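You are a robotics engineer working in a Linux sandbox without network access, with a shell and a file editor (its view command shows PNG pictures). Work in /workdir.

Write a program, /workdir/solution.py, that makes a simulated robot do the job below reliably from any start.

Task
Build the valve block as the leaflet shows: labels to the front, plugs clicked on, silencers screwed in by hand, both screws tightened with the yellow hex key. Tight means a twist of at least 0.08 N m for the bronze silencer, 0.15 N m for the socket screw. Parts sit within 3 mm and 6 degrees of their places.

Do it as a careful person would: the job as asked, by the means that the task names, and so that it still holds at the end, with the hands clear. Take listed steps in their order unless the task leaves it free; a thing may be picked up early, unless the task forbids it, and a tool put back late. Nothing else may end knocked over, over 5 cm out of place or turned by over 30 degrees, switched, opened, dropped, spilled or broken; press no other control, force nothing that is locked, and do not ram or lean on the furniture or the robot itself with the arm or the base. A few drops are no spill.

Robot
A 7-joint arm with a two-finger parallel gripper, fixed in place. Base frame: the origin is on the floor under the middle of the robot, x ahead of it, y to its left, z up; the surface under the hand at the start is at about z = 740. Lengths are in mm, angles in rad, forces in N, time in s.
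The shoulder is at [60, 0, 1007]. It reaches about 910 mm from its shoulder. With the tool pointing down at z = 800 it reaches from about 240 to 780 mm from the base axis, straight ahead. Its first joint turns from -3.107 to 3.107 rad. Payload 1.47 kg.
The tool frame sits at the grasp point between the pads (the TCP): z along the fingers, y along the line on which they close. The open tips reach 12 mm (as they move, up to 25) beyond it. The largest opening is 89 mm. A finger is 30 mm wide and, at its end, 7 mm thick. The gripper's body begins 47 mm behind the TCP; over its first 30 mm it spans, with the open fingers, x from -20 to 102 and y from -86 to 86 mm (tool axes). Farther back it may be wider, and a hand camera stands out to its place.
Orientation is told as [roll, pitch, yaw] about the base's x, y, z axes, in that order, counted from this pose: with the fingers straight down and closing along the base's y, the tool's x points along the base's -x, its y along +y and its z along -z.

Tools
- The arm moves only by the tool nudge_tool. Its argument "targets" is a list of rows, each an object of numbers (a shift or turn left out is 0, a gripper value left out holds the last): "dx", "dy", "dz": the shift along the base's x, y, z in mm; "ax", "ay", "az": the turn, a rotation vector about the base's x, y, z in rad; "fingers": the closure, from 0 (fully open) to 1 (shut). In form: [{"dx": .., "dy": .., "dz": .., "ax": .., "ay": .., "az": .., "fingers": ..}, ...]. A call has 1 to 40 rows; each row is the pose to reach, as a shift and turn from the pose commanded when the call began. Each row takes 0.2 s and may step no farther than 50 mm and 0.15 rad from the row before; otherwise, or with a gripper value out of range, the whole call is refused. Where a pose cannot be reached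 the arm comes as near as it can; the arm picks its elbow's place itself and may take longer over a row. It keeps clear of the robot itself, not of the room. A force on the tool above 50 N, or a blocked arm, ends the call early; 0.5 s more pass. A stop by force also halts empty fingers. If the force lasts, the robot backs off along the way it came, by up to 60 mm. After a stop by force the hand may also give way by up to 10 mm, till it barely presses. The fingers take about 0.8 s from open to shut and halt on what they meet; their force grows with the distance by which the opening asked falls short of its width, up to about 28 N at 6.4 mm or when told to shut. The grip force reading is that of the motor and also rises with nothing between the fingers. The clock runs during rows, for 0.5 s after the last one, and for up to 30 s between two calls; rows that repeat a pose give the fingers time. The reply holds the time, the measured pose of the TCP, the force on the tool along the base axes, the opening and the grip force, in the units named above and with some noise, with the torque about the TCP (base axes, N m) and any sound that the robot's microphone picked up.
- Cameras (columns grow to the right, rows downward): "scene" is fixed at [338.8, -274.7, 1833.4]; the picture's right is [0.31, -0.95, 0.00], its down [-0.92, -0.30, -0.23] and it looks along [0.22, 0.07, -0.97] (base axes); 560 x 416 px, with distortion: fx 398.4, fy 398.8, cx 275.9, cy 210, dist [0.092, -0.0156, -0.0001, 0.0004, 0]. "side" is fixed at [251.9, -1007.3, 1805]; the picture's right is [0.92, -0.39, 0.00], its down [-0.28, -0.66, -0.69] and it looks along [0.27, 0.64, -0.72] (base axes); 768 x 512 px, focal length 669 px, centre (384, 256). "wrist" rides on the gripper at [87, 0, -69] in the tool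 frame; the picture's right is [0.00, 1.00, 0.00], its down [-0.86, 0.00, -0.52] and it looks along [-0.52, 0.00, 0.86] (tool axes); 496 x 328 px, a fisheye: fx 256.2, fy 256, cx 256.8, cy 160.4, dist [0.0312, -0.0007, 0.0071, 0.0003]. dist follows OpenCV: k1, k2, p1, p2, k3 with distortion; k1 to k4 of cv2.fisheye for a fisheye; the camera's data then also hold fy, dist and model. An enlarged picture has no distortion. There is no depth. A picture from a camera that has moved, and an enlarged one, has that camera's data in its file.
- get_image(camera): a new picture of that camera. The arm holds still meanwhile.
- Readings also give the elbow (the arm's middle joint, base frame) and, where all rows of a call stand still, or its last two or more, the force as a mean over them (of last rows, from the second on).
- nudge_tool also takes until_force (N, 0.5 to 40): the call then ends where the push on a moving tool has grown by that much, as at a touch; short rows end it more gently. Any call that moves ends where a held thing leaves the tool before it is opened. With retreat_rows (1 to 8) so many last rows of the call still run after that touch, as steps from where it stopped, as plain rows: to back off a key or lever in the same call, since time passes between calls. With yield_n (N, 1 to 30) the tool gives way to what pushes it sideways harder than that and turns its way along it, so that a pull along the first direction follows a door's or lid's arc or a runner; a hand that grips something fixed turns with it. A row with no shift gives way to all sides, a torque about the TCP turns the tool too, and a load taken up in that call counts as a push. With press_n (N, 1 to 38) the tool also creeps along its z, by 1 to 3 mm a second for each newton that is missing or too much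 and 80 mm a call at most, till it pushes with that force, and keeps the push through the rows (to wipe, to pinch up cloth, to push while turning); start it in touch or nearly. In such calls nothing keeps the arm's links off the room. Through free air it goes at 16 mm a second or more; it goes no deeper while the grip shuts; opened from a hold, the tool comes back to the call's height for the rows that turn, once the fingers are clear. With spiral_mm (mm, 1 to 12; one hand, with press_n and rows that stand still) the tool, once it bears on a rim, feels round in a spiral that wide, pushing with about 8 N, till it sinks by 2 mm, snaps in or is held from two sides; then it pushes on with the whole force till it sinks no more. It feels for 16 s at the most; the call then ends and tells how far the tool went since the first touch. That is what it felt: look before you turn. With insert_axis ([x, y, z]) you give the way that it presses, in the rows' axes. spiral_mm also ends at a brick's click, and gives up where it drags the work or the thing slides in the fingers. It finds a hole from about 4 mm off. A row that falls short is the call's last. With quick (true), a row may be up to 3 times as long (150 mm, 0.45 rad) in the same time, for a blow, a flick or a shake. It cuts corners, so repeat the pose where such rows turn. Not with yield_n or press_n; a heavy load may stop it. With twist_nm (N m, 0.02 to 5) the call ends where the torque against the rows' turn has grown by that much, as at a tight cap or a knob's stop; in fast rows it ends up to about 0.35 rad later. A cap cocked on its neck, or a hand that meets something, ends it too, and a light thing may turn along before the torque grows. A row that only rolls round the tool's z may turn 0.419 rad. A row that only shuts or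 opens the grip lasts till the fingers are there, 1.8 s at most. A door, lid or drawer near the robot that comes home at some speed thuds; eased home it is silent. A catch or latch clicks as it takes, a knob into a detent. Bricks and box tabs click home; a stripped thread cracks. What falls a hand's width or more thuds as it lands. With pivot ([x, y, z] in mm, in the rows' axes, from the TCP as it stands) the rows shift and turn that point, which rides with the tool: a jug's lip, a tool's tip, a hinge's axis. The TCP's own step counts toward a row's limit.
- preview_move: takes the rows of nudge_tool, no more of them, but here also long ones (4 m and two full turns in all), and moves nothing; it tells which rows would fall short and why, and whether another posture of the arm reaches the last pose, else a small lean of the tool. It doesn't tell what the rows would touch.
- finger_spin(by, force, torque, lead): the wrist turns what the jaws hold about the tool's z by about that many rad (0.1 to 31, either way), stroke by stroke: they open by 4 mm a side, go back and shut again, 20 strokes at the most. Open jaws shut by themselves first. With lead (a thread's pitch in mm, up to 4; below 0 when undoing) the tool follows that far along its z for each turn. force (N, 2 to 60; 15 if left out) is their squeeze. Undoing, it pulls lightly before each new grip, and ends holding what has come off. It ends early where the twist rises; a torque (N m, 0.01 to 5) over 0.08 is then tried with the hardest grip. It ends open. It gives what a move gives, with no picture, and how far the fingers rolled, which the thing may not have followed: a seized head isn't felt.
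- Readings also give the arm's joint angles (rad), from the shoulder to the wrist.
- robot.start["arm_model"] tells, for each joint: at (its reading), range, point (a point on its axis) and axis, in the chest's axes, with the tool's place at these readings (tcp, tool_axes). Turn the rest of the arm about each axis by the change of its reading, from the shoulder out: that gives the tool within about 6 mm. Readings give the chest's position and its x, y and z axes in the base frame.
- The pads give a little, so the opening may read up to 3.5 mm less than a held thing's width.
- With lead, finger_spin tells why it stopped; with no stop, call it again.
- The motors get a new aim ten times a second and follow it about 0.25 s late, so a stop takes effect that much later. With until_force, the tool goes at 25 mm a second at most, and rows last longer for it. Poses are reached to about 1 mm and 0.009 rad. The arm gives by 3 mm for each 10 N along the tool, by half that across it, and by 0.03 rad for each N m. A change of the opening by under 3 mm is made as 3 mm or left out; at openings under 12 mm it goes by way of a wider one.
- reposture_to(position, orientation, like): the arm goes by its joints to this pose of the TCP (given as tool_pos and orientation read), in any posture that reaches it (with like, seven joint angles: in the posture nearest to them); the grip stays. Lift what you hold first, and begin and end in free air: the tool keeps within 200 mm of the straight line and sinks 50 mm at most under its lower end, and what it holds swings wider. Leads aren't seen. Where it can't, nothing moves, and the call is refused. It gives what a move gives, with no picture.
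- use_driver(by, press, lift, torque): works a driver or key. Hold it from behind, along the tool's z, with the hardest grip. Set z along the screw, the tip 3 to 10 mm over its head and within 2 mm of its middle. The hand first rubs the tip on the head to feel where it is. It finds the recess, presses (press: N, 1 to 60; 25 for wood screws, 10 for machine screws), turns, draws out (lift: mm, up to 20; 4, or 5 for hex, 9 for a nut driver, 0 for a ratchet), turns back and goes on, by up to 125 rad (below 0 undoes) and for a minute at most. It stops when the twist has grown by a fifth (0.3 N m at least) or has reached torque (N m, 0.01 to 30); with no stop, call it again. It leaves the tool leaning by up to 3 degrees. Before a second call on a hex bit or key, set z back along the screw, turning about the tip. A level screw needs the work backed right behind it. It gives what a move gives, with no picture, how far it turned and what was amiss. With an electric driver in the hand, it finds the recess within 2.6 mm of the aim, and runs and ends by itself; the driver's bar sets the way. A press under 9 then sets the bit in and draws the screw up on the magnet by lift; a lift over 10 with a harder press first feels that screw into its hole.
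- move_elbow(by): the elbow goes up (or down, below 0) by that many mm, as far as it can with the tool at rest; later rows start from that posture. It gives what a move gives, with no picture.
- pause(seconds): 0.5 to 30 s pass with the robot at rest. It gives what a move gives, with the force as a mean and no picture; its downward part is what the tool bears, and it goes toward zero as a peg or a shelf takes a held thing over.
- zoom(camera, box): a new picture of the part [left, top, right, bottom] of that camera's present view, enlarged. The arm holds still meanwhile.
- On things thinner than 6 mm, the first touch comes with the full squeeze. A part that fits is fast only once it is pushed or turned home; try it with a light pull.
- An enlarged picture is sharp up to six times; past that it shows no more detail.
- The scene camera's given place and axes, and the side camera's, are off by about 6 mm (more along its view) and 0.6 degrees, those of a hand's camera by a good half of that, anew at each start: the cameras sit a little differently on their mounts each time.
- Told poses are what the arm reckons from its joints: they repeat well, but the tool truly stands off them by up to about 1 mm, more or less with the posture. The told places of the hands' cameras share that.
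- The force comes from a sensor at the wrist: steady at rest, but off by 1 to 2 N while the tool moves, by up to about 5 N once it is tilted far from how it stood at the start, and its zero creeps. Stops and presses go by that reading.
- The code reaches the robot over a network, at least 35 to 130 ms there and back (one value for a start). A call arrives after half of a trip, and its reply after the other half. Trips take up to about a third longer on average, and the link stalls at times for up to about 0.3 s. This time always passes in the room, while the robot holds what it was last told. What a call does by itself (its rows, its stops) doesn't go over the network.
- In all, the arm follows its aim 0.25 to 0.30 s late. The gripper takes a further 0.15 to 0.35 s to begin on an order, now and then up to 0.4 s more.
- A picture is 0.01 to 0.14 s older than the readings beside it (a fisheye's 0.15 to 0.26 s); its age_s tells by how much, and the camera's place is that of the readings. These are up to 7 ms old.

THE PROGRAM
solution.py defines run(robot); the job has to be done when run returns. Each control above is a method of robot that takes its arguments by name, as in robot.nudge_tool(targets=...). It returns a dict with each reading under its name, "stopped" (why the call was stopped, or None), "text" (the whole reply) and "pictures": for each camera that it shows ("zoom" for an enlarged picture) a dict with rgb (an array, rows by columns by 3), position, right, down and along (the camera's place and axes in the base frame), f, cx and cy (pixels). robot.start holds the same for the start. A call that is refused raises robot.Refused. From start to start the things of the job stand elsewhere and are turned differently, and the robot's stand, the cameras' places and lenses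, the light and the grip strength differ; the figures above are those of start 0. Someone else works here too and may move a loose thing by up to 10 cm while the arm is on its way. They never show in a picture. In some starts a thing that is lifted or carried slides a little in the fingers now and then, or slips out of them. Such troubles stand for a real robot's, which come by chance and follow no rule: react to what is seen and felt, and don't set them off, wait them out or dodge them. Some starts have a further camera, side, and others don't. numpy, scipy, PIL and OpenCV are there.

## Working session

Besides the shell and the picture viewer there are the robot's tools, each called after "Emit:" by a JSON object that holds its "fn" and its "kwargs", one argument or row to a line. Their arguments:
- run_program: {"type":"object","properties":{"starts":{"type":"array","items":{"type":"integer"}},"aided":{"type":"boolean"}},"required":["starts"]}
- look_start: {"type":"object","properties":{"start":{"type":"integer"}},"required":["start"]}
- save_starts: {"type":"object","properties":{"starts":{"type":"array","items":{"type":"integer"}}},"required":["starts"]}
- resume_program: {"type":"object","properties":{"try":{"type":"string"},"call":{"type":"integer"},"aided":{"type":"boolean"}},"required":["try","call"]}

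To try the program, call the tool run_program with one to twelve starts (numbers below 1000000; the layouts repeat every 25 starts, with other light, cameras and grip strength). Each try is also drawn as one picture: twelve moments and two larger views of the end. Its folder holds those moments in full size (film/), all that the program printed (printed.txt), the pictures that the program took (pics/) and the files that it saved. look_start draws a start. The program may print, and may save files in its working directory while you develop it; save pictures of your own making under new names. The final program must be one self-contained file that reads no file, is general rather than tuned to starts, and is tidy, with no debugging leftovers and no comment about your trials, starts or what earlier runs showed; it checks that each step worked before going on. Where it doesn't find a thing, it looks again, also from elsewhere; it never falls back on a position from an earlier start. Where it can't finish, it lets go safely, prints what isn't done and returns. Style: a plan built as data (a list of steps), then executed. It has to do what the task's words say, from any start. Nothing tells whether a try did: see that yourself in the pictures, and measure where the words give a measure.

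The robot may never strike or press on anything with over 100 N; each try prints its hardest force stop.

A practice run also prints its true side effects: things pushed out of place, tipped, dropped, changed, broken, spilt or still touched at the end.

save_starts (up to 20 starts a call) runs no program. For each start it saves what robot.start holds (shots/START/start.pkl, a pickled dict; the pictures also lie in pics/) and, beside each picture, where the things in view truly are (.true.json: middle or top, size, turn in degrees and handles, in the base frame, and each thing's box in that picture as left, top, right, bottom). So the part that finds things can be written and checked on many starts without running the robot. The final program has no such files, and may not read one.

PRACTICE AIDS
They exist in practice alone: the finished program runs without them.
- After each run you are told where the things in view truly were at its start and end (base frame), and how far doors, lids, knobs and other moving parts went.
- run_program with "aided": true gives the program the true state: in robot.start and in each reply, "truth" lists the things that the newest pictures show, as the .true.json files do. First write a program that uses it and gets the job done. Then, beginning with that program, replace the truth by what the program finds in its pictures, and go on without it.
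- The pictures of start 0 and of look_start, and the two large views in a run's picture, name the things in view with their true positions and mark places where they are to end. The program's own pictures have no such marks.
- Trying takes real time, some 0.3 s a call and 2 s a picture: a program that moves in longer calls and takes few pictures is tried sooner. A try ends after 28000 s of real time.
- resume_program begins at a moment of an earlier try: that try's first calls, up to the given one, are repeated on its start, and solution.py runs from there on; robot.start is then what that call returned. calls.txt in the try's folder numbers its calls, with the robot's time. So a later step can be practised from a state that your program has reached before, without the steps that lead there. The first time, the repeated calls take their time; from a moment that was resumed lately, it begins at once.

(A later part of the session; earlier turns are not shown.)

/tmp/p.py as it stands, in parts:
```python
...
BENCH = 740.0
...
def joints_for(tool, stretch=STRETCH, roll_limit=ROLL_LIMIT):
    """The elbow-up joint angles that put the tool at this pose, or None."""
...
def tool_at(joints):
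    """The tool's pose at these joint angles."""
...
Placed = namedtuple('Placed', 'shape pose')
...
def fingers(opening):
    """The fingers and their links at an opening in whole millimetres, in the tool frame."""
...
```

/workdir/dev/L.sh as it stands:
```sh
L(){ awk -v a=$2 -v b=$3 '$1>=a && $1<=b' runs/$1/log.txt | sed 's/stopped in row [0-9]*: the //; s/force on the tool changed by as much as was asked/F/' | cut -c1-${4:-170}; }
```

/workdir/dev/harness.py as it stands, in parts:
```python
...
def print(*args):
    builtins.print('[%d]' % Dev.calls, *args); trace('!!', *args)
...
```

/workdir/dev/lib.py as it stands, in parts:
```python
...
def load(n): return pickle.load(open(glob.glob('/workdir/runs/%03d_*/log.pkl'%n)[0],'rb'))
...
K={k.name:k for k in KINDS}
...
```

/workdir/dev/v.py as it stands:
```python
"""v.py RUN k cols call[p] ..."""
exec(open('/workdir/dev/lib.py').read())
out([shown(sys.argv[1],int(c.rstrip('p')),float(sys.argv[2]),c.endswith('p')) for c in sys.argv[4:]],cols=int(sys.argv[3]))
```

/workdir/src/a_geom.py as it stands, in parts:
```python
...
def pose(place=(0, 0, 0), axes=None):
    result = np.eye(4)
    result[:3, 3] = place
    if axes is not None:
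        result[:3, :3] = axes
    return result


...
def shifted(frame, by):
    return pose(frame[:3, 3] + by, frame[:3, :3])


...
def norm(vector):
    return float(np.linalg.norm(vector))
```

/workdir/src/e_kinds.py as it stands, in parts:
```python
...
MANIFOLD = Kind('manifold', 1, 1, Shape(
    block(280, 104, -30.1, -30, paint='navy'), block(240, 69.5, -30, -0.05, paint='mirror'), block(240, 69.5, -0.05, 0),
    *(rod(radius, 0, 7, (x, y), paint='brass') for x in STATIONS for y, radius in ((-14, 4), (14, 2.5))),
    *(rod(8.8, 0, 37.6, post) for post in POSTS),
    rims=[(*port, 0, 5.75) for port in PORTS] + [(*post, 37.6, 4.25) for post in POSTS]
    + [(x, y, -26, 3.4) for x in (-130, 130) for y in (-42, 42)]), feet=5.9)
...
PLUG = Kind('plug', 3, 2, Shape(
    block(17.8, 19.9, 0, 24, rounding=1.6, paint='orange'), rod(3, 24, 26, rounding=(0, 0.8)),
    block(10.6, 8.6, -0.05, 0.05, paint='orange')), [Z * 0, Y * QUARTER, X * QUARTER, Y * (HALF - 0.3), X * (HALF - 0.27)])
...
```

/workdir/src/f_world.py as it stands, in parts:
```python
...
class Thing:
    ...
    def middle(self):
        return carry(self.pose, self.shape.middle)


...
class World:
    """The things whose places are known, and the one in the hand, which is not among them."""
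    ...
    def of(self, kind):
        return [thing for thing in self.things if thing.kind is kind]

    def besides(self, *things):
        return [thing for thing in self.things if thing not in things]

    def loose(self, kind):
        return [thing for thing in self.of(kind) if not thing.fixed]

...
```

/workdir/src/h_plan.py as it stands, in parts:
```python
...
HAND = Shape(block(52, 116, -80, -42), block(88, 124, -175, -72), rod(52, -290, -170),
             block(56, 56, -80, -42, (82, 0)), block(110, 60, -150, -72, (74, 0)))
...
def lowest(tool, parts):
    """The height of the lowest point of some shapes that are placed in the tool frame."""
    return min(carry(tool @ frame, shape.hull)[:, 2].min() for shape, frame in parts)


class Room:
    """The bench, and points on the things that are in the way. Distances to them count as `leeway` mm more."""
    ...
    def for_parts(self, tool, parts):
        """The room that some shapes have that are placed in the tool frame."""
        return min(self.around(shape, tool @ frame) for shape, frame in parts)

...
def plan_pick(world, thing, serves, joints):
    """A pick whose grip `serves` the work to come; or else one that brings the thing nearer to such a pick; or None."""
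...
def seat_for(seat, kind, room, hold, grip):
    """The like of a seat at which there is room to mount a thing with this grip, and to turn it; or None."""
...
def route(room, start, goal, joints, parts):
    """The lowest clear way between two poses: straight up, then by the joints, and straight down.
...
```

```bash
cd /workdir; . dev/L.sh; L 033_start125 196 212 200 | grep -v " base \| over "; echo ...; L 033_start125 250 275 220 | grep -v " base \| over "; sed -n 258,268p runs/033_start125/calls.txt; L 033_start125 322 336 220 | grep -v " base \| over "; echo; L 033_start122 285 300 220 | grep -v " base \| over "
```

```text
 197  401.0 skim [19, 19, 20, 25, 30, 30, 31, 21, 16, 16, 16, 16, 32, 32, 32, 32, 32, 47, 67, 72, 76, 86, 91, 96, 96, 96, 95, 95, 95, 94, 94]
 198  406.6 >> held thing left the tool
 199  407.5 skim [15, 18, 21, 18, 21, 19, 21, 19, 26, 33, 36, 38, 40, 42, 39, 41, 42, 44, 40, 37, 28, 19, 21, 17]
 203  423.7 !! put a valve on station 3: the valve slipped out of the fingers
 206  428.7 noticed valve <[605.5 135.4 740. ] yaw -1.57 zz 1.00> P(a1982 s1.00 p0.97 e1.00 m628)
 209  436.2 examined valve <[605.5 135.4 740. ] yaw -1.57 zz 1.00> P(a1954 s1.00 p1.00 e0.97 m655) [(531, 37), (534, 42)]
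 209  436.2 pick valve <[605.5 135.4 740. ] yaw -1.57 zz 1.00> 52 <[ 0.   0.  32.3] yaw -0.00 zz -1.00> None
 212  442.1 before closing P(a2110 s0.99 p0.99 e0.97 m660) 0.248
...
 250  522.3 held 0 [ 0.37 -0.15  0.07][ 0.001 -0.007  0.002] P(a1891 s0.88 p1.00 e0.99 m446) P(a1891 s0.88 p1.00 e0.99 m446)
 254  529.4 rim -0.065 F
 256  530.4 held 0 [-0.1  0.  -0. ][-0.     0.002  0.003] P(a1690 s0.86 p1.00 e1.00 m402) P(a1690 s0.86 p1.00 e1.00 m402)
 259  536.1 tap [0. 0. 0.] [-0.15 -0.63  0.5 ] [0.6 0.1 0.2]
 260  538.1 home 0.397 False
 263  540.6 measured blanking block [0. 0. 0.] [1.7  0.29 0.22][ 0.001  0.005 -0.003] P(a1801 s1.00 p1.00 e0.99 m401)
 263  540.6 ==== step 9 put a plug on valve 1 cpu 73
 265  547.0 >> stopped: the force on the tool passed its limit at 55 N (the readings are from after the stop)
 265  547.0 !! put a plug on valve 1: the hand did not get there: the force on the tool passed its limit at 55 N (the readings are from after the stop); the commanded pose is now the measured one
 269  553.9 examined plug <[698.3 125.4 740.1] yaw 1.98 zz 1.00> P(a583 s1.00 p0.98 e0.77 m129) [(0, 0), (55, 35), (62, 35), (73, 37)]
 269  553.9 pick plug <[698.3 125.2 740.1] yaw -1.15 zz 1.00> 20 <[ 0.  0. 31.] yaw 3.14 zz -1.00> None
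 272  559.4 before closing P(a625 s1.00 p0.96 e0.83 m145) 0.932
 274  562.4 skim [15, 17, 18, 15, 16, 18, 15, 16, 18, 19, 16, 17, 19, 16, 17, 19, 30, 37, 53, 69, 76, 82, 84, 85, 87, 83, 89, 91, 92, 94, 95]
258 533.2 s nudge_tool
259 536.1 s nudge_tool
260 538.1 s nudge_tool
261 539.6 s nudge_tool
262 540.6 s nudge_tool
263 540.7 s zoom
264 544.4 s nudge_tool
265 547.0 s reposture_to
266 550.5 s nudge_tool
267 552.4 s reposture_to
268 553.9 s nudge_tool
 322  649.2 examined plug <[540.3  80.7 740.1] yaw 1.94 zz 1.00> P(a583 s1.00 p0.98 e0.79 m131) [(0, 0), (52, 35), (63, 37), (65, 35), (73, 25), (83, 17)]
 322  649.2 pick plug <[540.3  80.5 740.1] yaw -1.19 zz 1.00> 20 <[ 0.  0. 31.] yaw 3.14 zz -1.00> None
 325  654.8 before closing P(a625 s1.00 p0.96 e0.84 m149) 0.666
 327  657.7 skim [16, 17, 17, 18, 18, 14, 14, 14, 15, 15, 15, 15, 16, 16, 26, 31, 36, 41, 46, 51, 71, 71, 81, 86, 90, 100, 105, 109, 109, 114, 113, 113, 113, 112, 112, 106]
 328  664.5 >> held thing left the tool
 329  665.5 !! put a plug on valve 2: the plug slipped out of the fingers
 333  668.9 noticed plug <[600.    0.1 740.1] yaw -2.35 zz 1.00> P(a680 s1.00 p0.96 e0.90 m169)
 335  672.5 examined plug <[599.2  -1.  740.1] yaw -2.35 zz 1.00> P(a586 s1.00 p0.94 e0.76 m120) [(0, 0), (20, 37), (34, 24), (53, 35), (66, 35), (75, 20)]
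 335  672.5 pick plug <[599.9  -0.3 740.1] yaw -2.36 zz 1.00> 20 <[ 0.  0. 31.] yaw 3.14 zz -1.00> None

 285  559.4 examined plug <[546.8  42.9 740.1] yaw 0.90 zz 1.00> P(a582 s1.00 p0.95 e0.78 m125) [(1, 0), (182, 25), (193, 18), (201, 35), (237, 35), (242, 37)]
 285  559.4 pick plug <[547.3  43.6 740.1] yaw 0.89 zz 1.00> 20 <[ 0.  0. 31.] yaw -0.00 zz -1.00> None
 288  565.3 before closing P(a625 s1.00 p0.81 e0.86 m134) 0.662
 290  568.4 skim [15, 17, 18, 15, 17, 18, 15, 17, 18, 15, 16, 18, 19, 36, 42, 49, 50, 77, 83, 84, 86, 87, 88, 90, 91, 92, 88, 89, 91, 92, 93, 94, 95]
 291  572.5 >> held thing left the tool
 292  573.5 >> held thing left the tool
 292  573.5 !! put a plug on valve 1: the plug slipped out of the fingers
 296  577.3 noticed plug <[593.3  28.4 740.1] yaw 0.38 zz 1.00> P(a648 s1.00 p0.95 e0.95 m177)
 299  582.9 examined plug <[593.9  27.1 740.1] yaw 0.36 zz 1.00> P(a582 s1.00 p0.99 e0.80 m135) [(1, 0), (51, 25), (55, 35), (72, 35)]
 299  582.9 pick plug <[593.9  27.1 740.1] yaw 0.36 zz 1.00> 20 <[ 0.  0. 31.] yaw -0.00 zz -1.00> None
```

```bash
cd /workdir; . dev/L.sh; L 033_start105 452 620 190 | grep -v " base \| over " | head -90
```

```text
 452  895.9 examined screw <[ 517.5 -491.3  766. ] yaw -0.52 zz 1.00> P(a180 s1.00 p0.91 e0.98 m88) [(2, 0)]
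 452  895.9 pick screw <[ 517.5 -491.3  766. ] yaw -0.61 zz 1.00> 13 <[ 0.  0. 27.] yaw 1.57 zz -1.00> None
 455  900.7 before closing P(a182 s1.00 p0.78 e0.92 m74) 0.472
 458  906.0 >> held thing left the tool
 459  907.1 !! start the right screw in its post: the screw slipped out of the fingers
 461  908.8 noticed screw <[ 545.6 -416.1  766.1] yaw 2.43 zz 1.00> P(a169 s1.00 p0.88 e0.49 m12)
 463  912.3 examined screw <[ 552.1 -409.3  783.1] yaw 1.66 zz 1.00> P(a221 s1.00 p0.87 e0.50 m16) [(0, 0)]
 465  914.5 examined screw <[ 551.3 -410.4  783. ] yaw 1.71 zz 1.00> P(a221 s1.00 p0.87 e0.50 m17) [(3, 0)]
 465  914.5 pick screw <[ 551.5 -410.   783. ] yaw -0.71 zz 1.00> 13 <[ 0.  0. 27.] yaw 1.57 zz -1.00> None
 468  919.3 before closing P(a245 s1.00 p0.67 e0.36 m-21) 0.167
 470  922.5 !! start the right screw in its post: the fingers did not find the screw as it was seen
 472  924.2 examined screw <[ 551.9 -409.9  783. ] yaw 1.96 zz 1.00> P(a219 s1.00 p0.89 e0.48 m14) [(12, 0)]
 472  924.2 pick screw <[ 551.8 -409.9  783. ] yaw -0.70 zz 1.00> 13 <[ 0.  0. 27.] yaw 1.57 zz -1.00> None
 475  929.2 before closing P(a245 s1.00 p0.68 e0.35 m-23) 1.173
 477  932.7 !! start the right screw in its post: the fingers did not find the screw as it was seen
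 479  934.5 examined screw <[ 551.8 -409.7  783. ] yaw -0.12 zz 1.00> P(a220 s1.00 p0.88 e0.48 m14) [(1, 0)]
 479  934.5 pick screw <[ 551.7 -409.7  783. ] yaw -0.70 zz 1.00> 13 <[ 0.  0. 27.] yaw 1.57 zz -1.00> None
 482  939.5 before closing P(a245 s1.00 p0.66 e0.37 m-19) 0.112
 484  942.7 !! start the right screw in its post: the fingers did not find the screw as it was seen
 489  950.4 noticed screw <[ 546.4 -414.9  766.1] yaw -3.02 zz 1.00> P(a170 s1.00 p0.87 e0.47 m8)
 491  954.2 examined screw <[ 544.4 -415.4  766.1] yaw -3.14 zz 1.00> P(a180 s1.00 p0.97 e0.46 m11) []
 491  954.2 pick screw <[ 544.4 -415.4  766.1] yaw -2.49 zz 1.00> 13 <[ 0.  0. 27.] yaw 1.57 zz -1.00> None
 494  959.5 before closing P(a182 s1.00 p0.98 e0.54 m24) 1.452
 496  962.4 skim [40, 42, 45, 42, 45, 42, 45, 42, 45, 47, 44, 42, 49, 72, 79, 91, 94, 96, 99, 101]
 498  968.6 held 0 [ 0.33 -0.34 -0.02][ 0.    -0.031 -0.   ] P(a244 s1.00 p0.77 e0.44 m1) P(a244 s1.00 p0.77 e0.44 m1)
 501  973.3 rim 3.996 None
 502  973.3 held 0 [1.51 0.44 0.03][-0.     0.041 -0.   ] P(a245 s0.99 p0.98 e0.60 m47) P(a245 s0.99 p0.98 e0.60 m47)
 504  978.0 tap [0. 0. 0.] [ 0.37 -0.08 11.43] [ 0.5 -0.1  0.4]
 505  980.3 pushed [ 1.38 -0.74 11.24] [0.5 0.  0.7]
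 507  981.3 held 0 [ 0.66  0.06 -0.04][0.    0.059 0.   ] P(a249 s0.99 p0.99 e0.68 m66) P(a249 s0.99 p0.99 e0.68 m66)
 509  986.0 tap [-0.3  0.   0. ] [ 0.45 -0.17 11.47] [ 0.4 -0.1  0.5]
 510  988.1 pushed [ 0.75 -0.67 11.17] [0.1 0.1 1. ]
 512  989.1 held 0 [ 0.26 -0.   -0.06][-0.     0.023  0.   ] P(a249 s0.98 p0.98 e0.63 m55) P(a249 s0.98 p0.98 e0.63 m55)
 514  993.6 tap [-0.9  0.3  0. ] [-0.03 -0.15 11.36] [ 0.4 -0.1  0.3]
 515  995.6 pushed [ 0.27 -0.25 11.56] [0.  0.2 0.6]
 517  996.7 held 0 [ 0.09 -0.04 -0.06][-0.001  0.009  0.   ] P(a252 s0.99 p0.98 e0.65 m59) P(a252 s0.99 p0.98 e0.65 m59)
 520 1002.2 tap [-1.2  0.9  0. ] [-1.35  0.47 11.36] [0.5 0.1 0.3]
 521 1004.2 pushed [-0.95  0.37 11.36] [0.2 0.3 0.9]
 523 1005.2 held 0 [ 0.1   0.01 -0.05][-0.     0.006  0.001] P(a252 s0.99 p0.98 e0.64 m57) P(a252 s0.99 p0.98 e0.64 m57)
 526 1010.6 tap [0.9 1.8 0. ] [ 1.21  1.85 11.32] [0.2 0.  0.5]
 527 1012.7 pushed [ 1.51  1.75 11.22] [0.2 0.  0.8]
 529 1013.8 held 0 [ 0.02 -0.02 -0.03][-0.001  0.016  0.001] P(a252 s0.99 p0.97 e0.64 m56) P(a252 s0.99 p0.97 e0.64 m56)
 532 1019.4 tap [-0.6 -2.1  0. ] [-0.3  -2.67 11.51] [0.4 0.2 0.3]
 533 1021.5 pushed [-0.19 -2.42 11.52] [0.1 0.3 0.9]
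 535 1022.5 held 0 [ 0.11 -0.03 -0.04][-0.     0.004  0.001] P(a252 s0.99 p0.97 e0.62 m51) P(a252 s0.99 p0.97 e0.62 m51)
 538 1027.9 tap [ 2.4 -0.9  0. ] [ 2.49 -1.08 11.39] [ 0.4 -0.1  0.2]
 539 1029.9 pushed [ 3.62 -1.26 11.47] [0.3 0.1 1. ]
 541 1031.0 held 0 [ 0.01  0.02 -0.03][-0.    -0.001  0.001] P(a253 s0.99 p0.98 e0.65 m60) P(a253 s0.99 p0.98 e0.65 m60)
 544 1036.7 tap [-2.1 -0.9  0. ] [-1.89 -1.29 11.47] [ 0.5 -0.1  0.8]
 545 1038.8 pushed [-0.89 -1.59 11.47] [0.1 0.  1.3]
 547 1039.8 held 0 [ 0.1  -0.02 -0.04][ 0.    -0.005  0.001] P(a252 s0.99 p0.98 e0.62 m52) P(a252 s0.99 p0.98 e0.62 m52)
 550 1045.4 tap [-1.2  2.1  0. ] [-1.05  2.24 11.14] [ 0.2 -0.2  0.7]
 551 1047.6 pushed [-0.74  2.17 11.16] [0.1 0.1 0.8]
 553 1048.7 held 0 [-0.05  0.03 -0.02][0.    0.005 0.001] P(a251 s0.98 p0.98 e0.61 m51) P(a251 s0.98 p0.98 e0.61 m51)
 556 1054.4 tap [2.7 1.2 0. ] [ 3.09  1.33 11.54] [0.6 0.  0.6]
 557 1056.4 pushed [ 3.39  1.13 11.54] [0.3 0.3 0.8]
 559 1057.5 held 0 [ 0.06 -0.   -0.01][0.    0.    0.002] P(a251 s0.98 p0.98 e0.69 m67) P(a251 s0.98 p0.98 e0.69 m67)
 562 1063.4 tap [-2.7  0.9  0. ] [-2.55  0.87 11.11] [ 0.5 -0.2  0.6]
 563 1065.4 pushed [-1.51  0.48 11.34] [ 0.7 -0.3  0.6]
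 565 1066.5 held 0 [-0.01 -0.03 -0.03][ 0.    -0.003  0.002] P(a251 s0.98 p0.98 e0.65 m60) P(a251 s0.98 p0.98 e0.65 m60)
 568 1072.0 tap [ 1.5 -2.4  0. ] [ 1.58 -2.68 11.01] [0.5 0.1 0.4]
 569 1074.1 pushed [ 1.78 -2.78 11.01] [0.1 0.4 1. ]
 571 1075.1 held 0 [ 0.16  0.   -0.02][ 0.    -0.001  0.002] P(a252 s0.99 p0.98 e0.66 m61) P(a252 s0.99 p0.98 e0.66 m61)
 574 1080.8 tap [0.6 2.7 0. ] [ 0.62  2.44 11.18] [0.6 0.  0.4]
 575 1082.8 pushed [ 1.07  2.39 11.17] [ 0.7 -0.2  0.4]
 577 1083.8 held 0 [-0.12  0.06 -0.01][0.001 0.009 0.002] P(a251 s0.98 p0.98 e0.61 m49) P(a251 s0.98 p0.98 e0.61 m49)
 580 1089.4 tap [-2.4 -2.4  0. ] [-1.76 -2.21 11.19] [ 0.4 -0.3  0.5]
 581 1091.6 pushed [-0.91 -2.58 11.21] [0.3 0.1 0.8]
 583 1092.7 held 0 [ 0.18 -0.04 -0.01][ 0.    -0.011  0.002] P(a251 s0.98 p0.98 e0.69 m68) P(a251 s0.98 p0.98 e0.69 m68)
 586 1098.2 tap [-2.7  2.7  0. ] [-2.64  2.08 11.31] [ 0.  -0.2  0.4]
 587 1100.2 pushed [-1.94  1.88 11.21] [ 0.3 -0.1  0.9]
 589 1101.2 held 0 [-0.07 -0.01 -0.01][0.    0.004 0.002] P(a251 s0.98 p0.98 e0.64 m56) P(a251 s0.98 p0.98 e0.64 m56)
 592 1106.8 tap [ 1.5 -0.3  0. ] [ 1.89 -0.27 11.29] [0.4 0.  0.1]
 593 1108.8 pushed [ 2.02 -0.63 11.21] [0.2 0.1 0.8]
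 595 1111.1 !! start the right screw in its post: the screw does not go into its seat
 597 1112.6 held 0 [ 0.04 -0.   -0.01][ 0.    -0.001  0.002] P(a251 s0.98 p0.98 e0.69 m68) P(a251 s0.98 p0.98 e0.69 m68)
 600 1117.2 rim 3.628 None
 601 1117.2 held 0 [-0.01  0.01 -0.02][ 0.    -0.002  0.002] P(a252 s0.99 p0.98 e0.66 m61) P(a252 s0.99 p0.98 e0.66 m61)
 604 1122.5 tap [0. 0. 0.] [ 0.2  -0.78 11.2 ] [ 0.5 -0.3  0.4]
 605 1124.5 pushed [ 0.7  -0.98 11.2 ] [ 0.3 -0.3  1.1]
 607 1125.6 held 0 [-0.31  0.03  0.02][-0.     0.045  0.   ] P(a253 s0.99 p0.96 e0.62 m51) P(a253 s0.99 p0.96 e0.62 m51)
 610 1131.2 tap [0.  0.3 0. ] [ 0.35  0.17 11.38] [ 0.2 -0.3  0.5]
 611 1133.2 pushed [ 0.96 -0.03 11.28] [0.3 0.  0.8]
 613 1134.2 held 0 [-0.27 -0.01  0.03][-0.     0.036 -0.   ] P(a253 s0.99 p0.95 e0.61 m48) P(a253 s0.99 p0.95 e0.61 m48)
 616 1139.8 tap [-0.6  0.6  0. ] [-0.59  1.05 11.86] [ 0.3 -0.3  0.4]
 617 1141.8 pushed [-0.39  0.85 11.86] [ 0.1 -0.1  0.9]
 619 1142.8 held 0 [ 0.03 -0.05  0.04][-0.    0.02 -0.  ] P(a254 s0.99 p0.95 e0.62 m50) P(a254 s0.99 p0.95 e0.62 m50)
```

```bash
cd /workdir; cat dev/lib.py | head -50; python3 - <<'E'
import pickle,glob,numpy as np
np.set_printoptions(precision=2,suppress=True)
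for r in ('125','122'):
  for f in sorted(glob.glob(f'runs/033_start{r}/state*.pkl')):
    s=pickle.load(open(f,'rb')); print(f[-6:-4], s['arm']['joints'], end=' | ' if int(f[-6:-4])%3<2 else '\n')
  print()
E
python3 dev/v.py 033_start105 1 4 461p 463p 491p 494p 498p 502p 523p 601p
```

```text
import pickle,sys,glob,time
def trace(*a): pass
exec(''.join(open(f).read() for f in sorted(glob.glob('/workdir/src/*.py'))))
np.set_printoptions(suppress=True,linewidth=160)
def eye_of(s):
    S=pickle.load(open(f'/workdir/shots/{s}/start.pkl','rb'))
    return Eye(S['pictures']['wrist'],pose(S['tool_pos'],Rotation.from_euler('xyz',S['orientation']).as_matrix()@HAND_DOWN))
EYE=eye_of(0); EYE.mount=twist(np.array([86.1404,-3.2006,-65.0843,-0.4224,-0.4336,1.5315])); EYE.cast=np.array([1.01,1,1.17],np.float32)
def load(n): return pickle.load(open(glob.glob('/workdir/runs/%03d_*/log.pkl'%n)[0],'rb'))
def loads(n,s): return pickle.load(open('/workdir/runs/%03d_start%d/log.pkl'%(n,s),'rb'))
def V_(l,eye=None): return View(l['pic'],pose(l['p'],l['R']),l['opening'],eye or EYE)
def overlay(v,items,k=1,gain=1,screens=()):
    im=cv2.resize(np.clip(v.rgb*float(gain),0,255).astype(np.uint8),None,fx=k,fy=k,interpolation=cv2.INTER_CUBIC)
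    for (shape,frame),c in zip(items,itertools.cycle([(0,255,0),(255,0,255),(0,255,255)])):
        p=v.edges(shape,frame,screens)[0]
        for u in v.pixels(p): cv2.circle(im,tuple(int(t) for t in np.round((u+.5)*k-.5)),1 if k>1 else 0,c,-1)
    return im
PCOL=np.array([(0,0,0),(120,120,120),(255,255,255),(0,0,0),(0,80,255),(0,0,130),(255,0,0),(255,130,0),(255,255,0),(160,160,0),(120,60,20)],np.uint8)
def paintmap(v):
    P=v.paints*np.array([.01,.5,1,1,1,.9,1,1,1,.8,.7])[:,None,None]; im=PCOL[P.argmax(0)]; im[P.max(0)<=0]=(0,255,0); im[np.abs(P).max(0)==0]=(0,70,0); return im
def out(ims,name='/workdir/view/a.png',cols=None,size=None):
    if size: ims=[cv2.resize(i,(size,size),interpolation=cv2.INTER_AREA) for i in ims]
    h=max(i.shape[0] for i in ims); w=max(i.shape[1] for i in ims); ims=[np.pad(i,((0,h-i.shape[0]),(0,w-i.shape[1]),(0,0))) for i in ims]
    cols=cols or len(ims); ims=list(ims)+[np.zeros_like(ims[0])]*(-len(ims)%cols)
    cv2.imwrite(name,np.vstack([np.hstack(ims[i:i+cols]) for i in range(0,len(ims),cols)])[...,::-1])
def survey(s):
    L=loads(19,s); e=eye_of(s); c=np.median(np.vstack([l['pic']['rgb'].reshape(-1,3) for l in L[:4]]),0); e.cast=(c/c[1]).astype(np.float32)
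    return L,[V_(l,e) for l in L]
K={k.name:k for k in KINDS}
def rundir(r): return glob.glob('/workdir/runs/%s*'%r)[0] if not r[-1].isdigit() or '_' not in r else '/workdir/runs/'+r
def recs(r): return {d['call']:d for d in pickle.load(open(rundir(r)+'/views.pkl','rb'))}
def getview(r,call):
    """view, world, held Placed at a call of a run"""
    d=recs(r)[call]; e=eye_of(0); e.mount,e.cast=d['mount'],d['cast']
    fs=sorted(glob.glob(rundir(r)+'/pics/*_zoom.png'),key=lambda f:int(f.split('/')[-1].split('_')[0])); idx=sorted(recs(r)).index(call); f=fs[len(fs)-len(recs(r))+idx]
    v=View(dict(rgb=cv2.imread(f)[...,::-1].copy(),f=d['f'],cx=d['cx'],cy=d['cy']),d['tool'],d['opening'],e)
    W=World()
    for n,p,fx in d['things']:
        t=Thing(K[n],p); t.fixed=fx; W.things.append(t)
    held=d['held'] and Thing(K[d['held'][0]],d['tool']@d['held'][1])
    return v,W,held
def shown(r,call,k=1.5,plain=False):
    v,W,held=getview(r,call); T=W.things+([held] if held else [])
    g=min(2.5,150/np.percentile(v.rgb,70)); im=cv2.resize(np.clip(v.rgb*float(g),0,255).astype(np.uint8),None,fx=k,fy=k,interpolation=cv2.INTER_CUBIC)
    for t in [] if plain else T:
        p=v.edges(t.shape,t.pose,[o for o in T if o is not t])[0]
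        for u in v.pixels(p): cv2.circle(im,tuple(int(x) for x in np.round((u+.5)*k-.5)),1 if k>1.2 else 0,(255,0,255) if t is held else (0,255,0),-1)
    cv2.putText(im,str(call),(3,14),0,0.5,(255,255,0),1); return im
00 [ 1.42 -1.11 -0.85  2.19 -0.76  1.8  -2.4 ] | 01 [-0.13  0.37  0.01  1.83 -0.37  0.82 -1.84] | 02 [-0.02  0.56 -0.13  1.59  0.08  1.   -0.04]
03 [ 0.22  0.61 -0.43  1.6   0.29  1.    0.43] | 04 [-0.41  0.77 -0.06  1.23  0.04  1.14  0.98] | 05 [-0.19  0.82 -0.39  1.23  0.31  1.15  0.13]
06 [-0.11  0.55 -0.14  1.65  0.09  0.96  1.28] | 07 [-0.3   0.59 -0.    1.57  0.11  1.02  1.2 ] | 08 [-0.23  0.6  -0.13  1.55  0.09  0.99  1.19]
09 [ 0.26  0.85 -0.9   1.47  0.68  1.15  0.83] | 10 [ 0.33  0.67 -0.73  1.52  0.48  1.13  1.06] | 11 [ 0.33  0.67 -0.73  1.52  0.48  1.13  1.06]
12 [ 0.14  0.64 -0.55  1.5   0.35  1.1   1.09] | 13 [ 0.14  0.64 -0.55  1.5   0.35  1.1   1.09] | 14 [ 0.09  0.67 -0.56  1.44  0.38  1.13  1.04]
15 [ 0.09  0.67 -0.56  1.44  0.38  1.13  1.04] | 16 [-0.51  0.57  0.17  1.52 -0.11  1.06  1.26] | 17 [-0.4   0.45  0.25  1.66 -0.08  1.07  1.17]
18 [-0.22  0.45  0.04  1.71 -0.02  0.99 -1.87] | 19 [-0.23  0.68 -0.36  1.3   0.33  1.28  0.81] | 20 [-0.44  0.6   0.02  1.47 -0.01  1.07 -1.86]
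21 [-0.05  0.26  0.01  1.76 -0.43  1.05 -1.7 ] | 22 [-0.06  0.3  -0.46  1.76  0.39  0.82  2.51] | 23 [-0.55  0.81 -0.    1.23 -0.51  0.6  -2.29]
24 [-0.11 -0.07  0.1   1.83  0.01  1.37  1.56] | 
00 [-0.6  -0.11  0.04  1.74  0.01  1.51  2.59] | 01 [ 0.04  0.53  0.01  1.57 -0.35  0.96 -1.71] | 02 [ 0.15  0.74 -0.17  1.3   0.13  1.12  0.1 ]
03 [ 0.27  0.76 -0.34  1.32  0.26  1.1  -0.11] | 04 [-0.17  0.84 -0.18  1.12  0.16  1.19  1.22] | 05 [-0.02  0.88 -0.43  1.14  0.35  1.19  0.58]
06 [ 0.16  0.68 -0.21  1.45 -0.04  1.03  1.59] | 07 [-0.05  0.68 -0.07  1.43  0.06  1.04  1.43] | 08 [-0.29  0.7   0.19  1.4  -0.13  1.06 -1.64]
09 [ 0.14  0.78 -0.49  1.35  0.36  1.1   1.18] | 10 [ 0.18  0.72 -0.35  1.3   0.25  1.16  1.39] | 11 [ 0.18  0.72 -0.35  1.3   0.25  1.16  1.39]
12 [-0.18  0.7   0.14  1.29 -0.11  1.15  1.53] | 13 [-0.18  0.7   0.14  1.29 -0.11  1.15  1.53] | 14 [ 0.19  0.78 -0.54  1.25  0.41  1.23  1.21]
15 [ 0.19  0.78 -0.54  1.25  0.41  1.23  1.21] | 16 [-0.14  0.62 -0.07  1.43  0.05  1.09  1.35] | 17 [-0.    0.58 -0.01  1.44  0.04  1.13  1.15]
18 [-0.03  0.58  0.04  1.49 -0.02  1.06 -1.82] | 19 [-0.04  0.68 -0.32  1.32  0.24  1.19  1.04] | 20 [-0.27  0.67  0.04  1.36 -0.03  1.12 -1.8 ]
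21 [ 0.01  0.25 -0.16  1.89  0.74  0.76  1.76] | 22 [-0.16  0.41 -0.28  1.59  0.65  1.03  1.72] | 23 [-0.42  0.98  0.02  0.84 -0.31  0.9  -2.51]
24 [-0.01 -0.07  0.01  1.84  0.    1.37  1.57] | 
```

View /workdir/view/a.png

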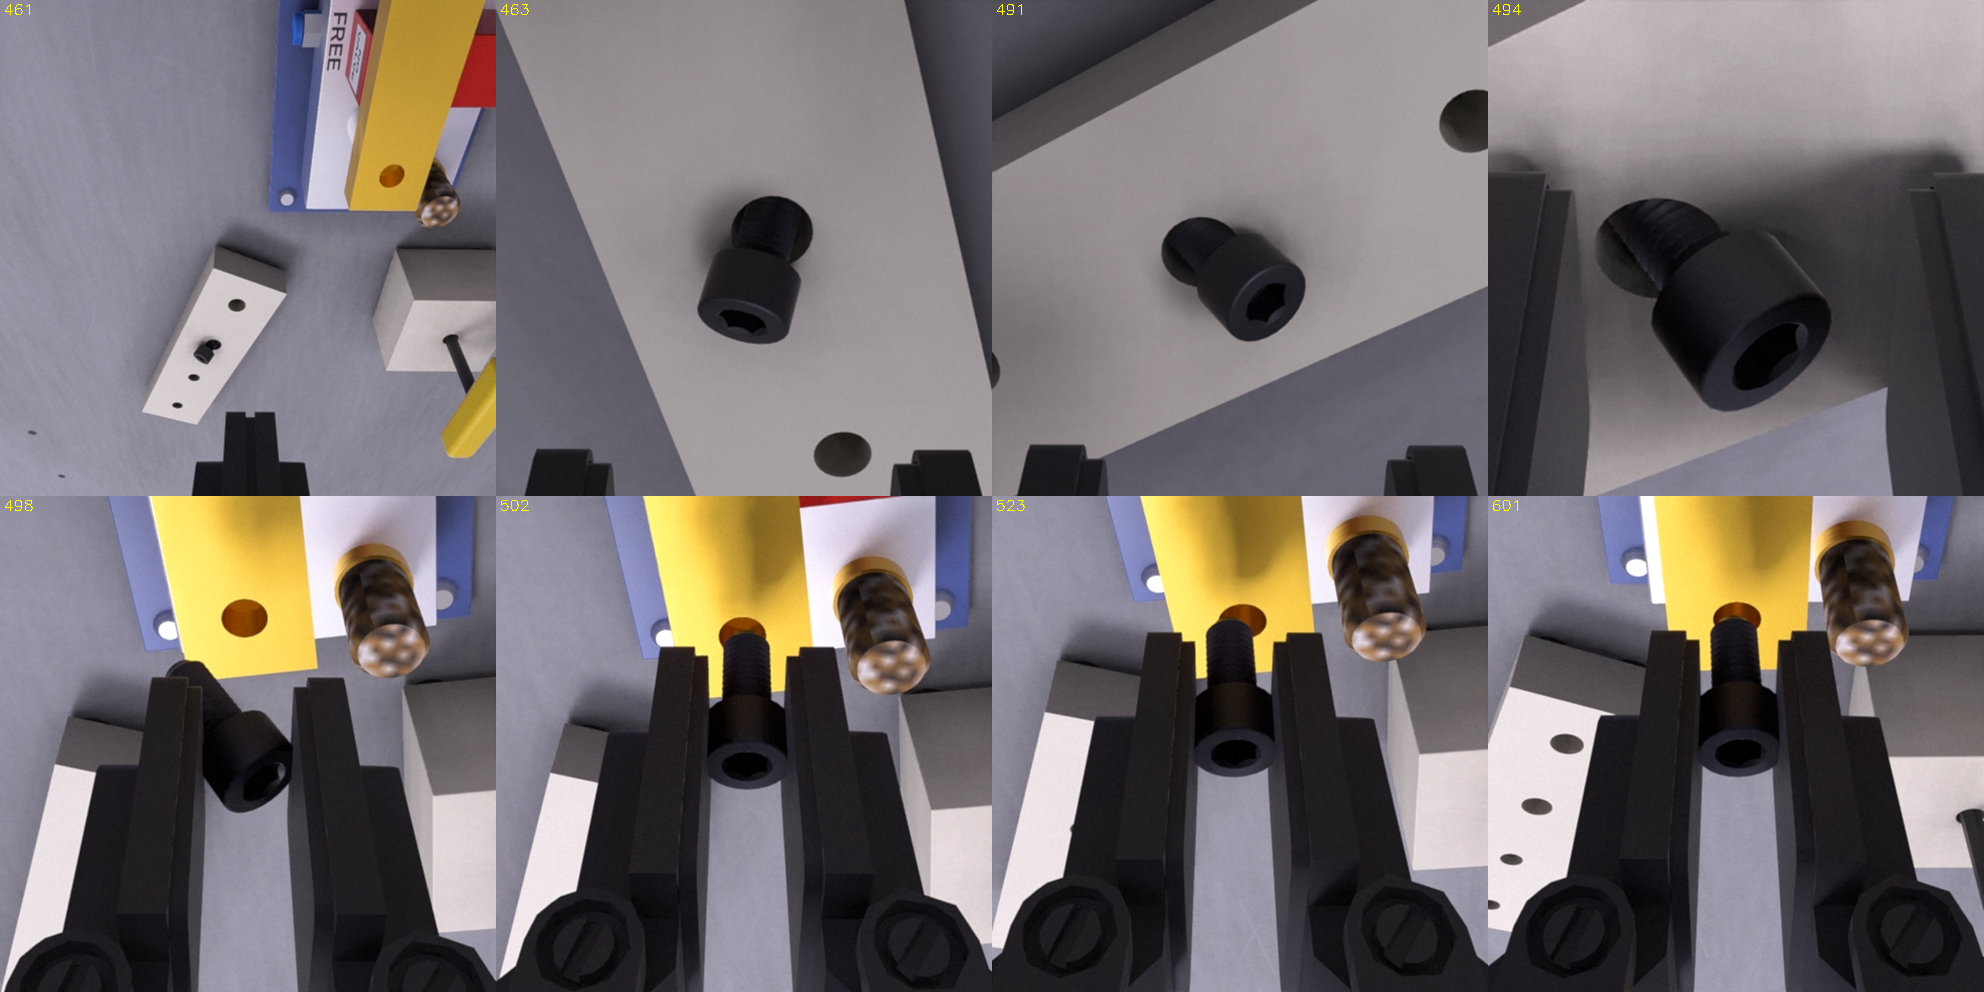

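```bash
cd /workdir; cat > dev/t1.py <<'E'
exec(open('/workdir/dev/lib.py').read())
s=pickle.load(open('runs/033_start125/state09.pkl','rb')); W=World()
for d in s['things']:
    t=Thing(K[d['kind']],d['pose']); t.fixed=d['fixed']; W.things.append(t)
q=s['arm']['joints']; aim=s['arm']['aim']; print(q, aim[:3,3], tool_at(q)[:3,3], joints_for(aim))
room=Room(W.things); parts=[Placed(HAND,np.eye(4)),Placed(fingers(60),np.eye(4))]
plugs=sorted(W.loose(PLUG),key=lambda t:norm(t.middle-aim[:3,3]))
for p in plugs:
    pick=plan_pick(W,p,lambda h,g: seat_for(W.of(MANIFOLD)[0].pose@pose((-48,14,34)),PLUG,Room(W.besides(*W.loose(PLUG))),h,g) is not None,q)
    goal=shifted(pick.pose@pick.grip,Z*55); way=route(room,aim,goal,q,parts); print(p.middle.round(),pick.goal is None,way[0][:3,3].round(),way[-1][:3,3].round(), joints_for(way[-1]).round(2))
    b=q+joints_for(way[0],roll_limit=4)-joints_for(aim,roll_limit=4); e=joints_for(way[-1])
    print('  nominal',[round(room.for_parts(t,parts)) for t in way]); T=[tool_at(b+(e-b)*k) for k in np.linspace(0,1,20)]
    print('  drifted',[round(room.for_parts(t,parts)) for t in T],[round(lowest(t,parts)-BENCH) for t in T])
E
python3 dev/t1.py
```

```text
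[ 0.257  0.848 -0.895  1.466  0.679  1.154  0.826] [ 639.83974494 -227.74976801  848.28814243] [ 640.24791205 -227.64123893  848.72568818] [-0.37039173  0.62994825  0.          1.50650691 -0.01560714  1.00014499  1.21261709]
[645.   9. 753.] True [ 640. -228.  860.] [645.   9. 860.] [ 0.02  0.49  0.    1.69  0.    0.96 -1.37]
  nominal [29, 26, 26, 26, 25, 25, 23, 23, 24, 24, 23, 23, 24, 23, 23, 23, 26, 30, 30, 30, 30, 30, 30, 30, 30, 30]
  drifted [26, 17, 12, 3, 0, 0, 0, 0, 0, 0, 0, 0, 0, 2, 4, 8, 13, 28, 30, 30] [97, 90, 84, 78, 74, 71, 68, 66, 64, 64, 63, 64, 66, 68, 72, 76, 80, 86, 92, 99]
[536.  89. 750.] False [ 640. -228.  860.] [535.  89. 860.] [ 0.19  0.18  0.    2.14 -0.    0.81  0.48]
  nominal [29, 26, 27, 27, 27, 27, 26, 27, 28, 30, 30, 30, 30, 30, 30, 30, 30, 30, 30, 30, 30, 30, 30, 30, 30, 30, 30, 30, 30]
  drifted [26, 17, 10, 4, 0, 0, 0, 0, 0, 11, 23, 30, 30, 30, 30, 30, 30, 30, 30, 30] [97, 91, 85, 80, 76, 72, 70, 68, 67, 67, 68, 70, 72, 75, 78, 81, 85, 90, 94, 99]
[699. 125. 753.] True [ 640. -228.  860.] [699. 125. 860.] [ 0.19  0.73  0.    1.31 -0.    1.11  1.32]
  nominal [29, 29, 29, 28, 25, 23, 23, 25, 30, 30, 30, 30, 30, 30, 30, 30, 30, 30, 30]
  drifted [26, 21, 15, 11, 7, 3, 0, 0, 2, 1, 3, 19, 30, 30, 30, 30, 30, 30, 30, 30] [97, 90, 83, 78, 73, 69, 66, 64, 62, 61, 61, 62, 64, 67, 70, 74, 79, 85, 92, 99]
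```

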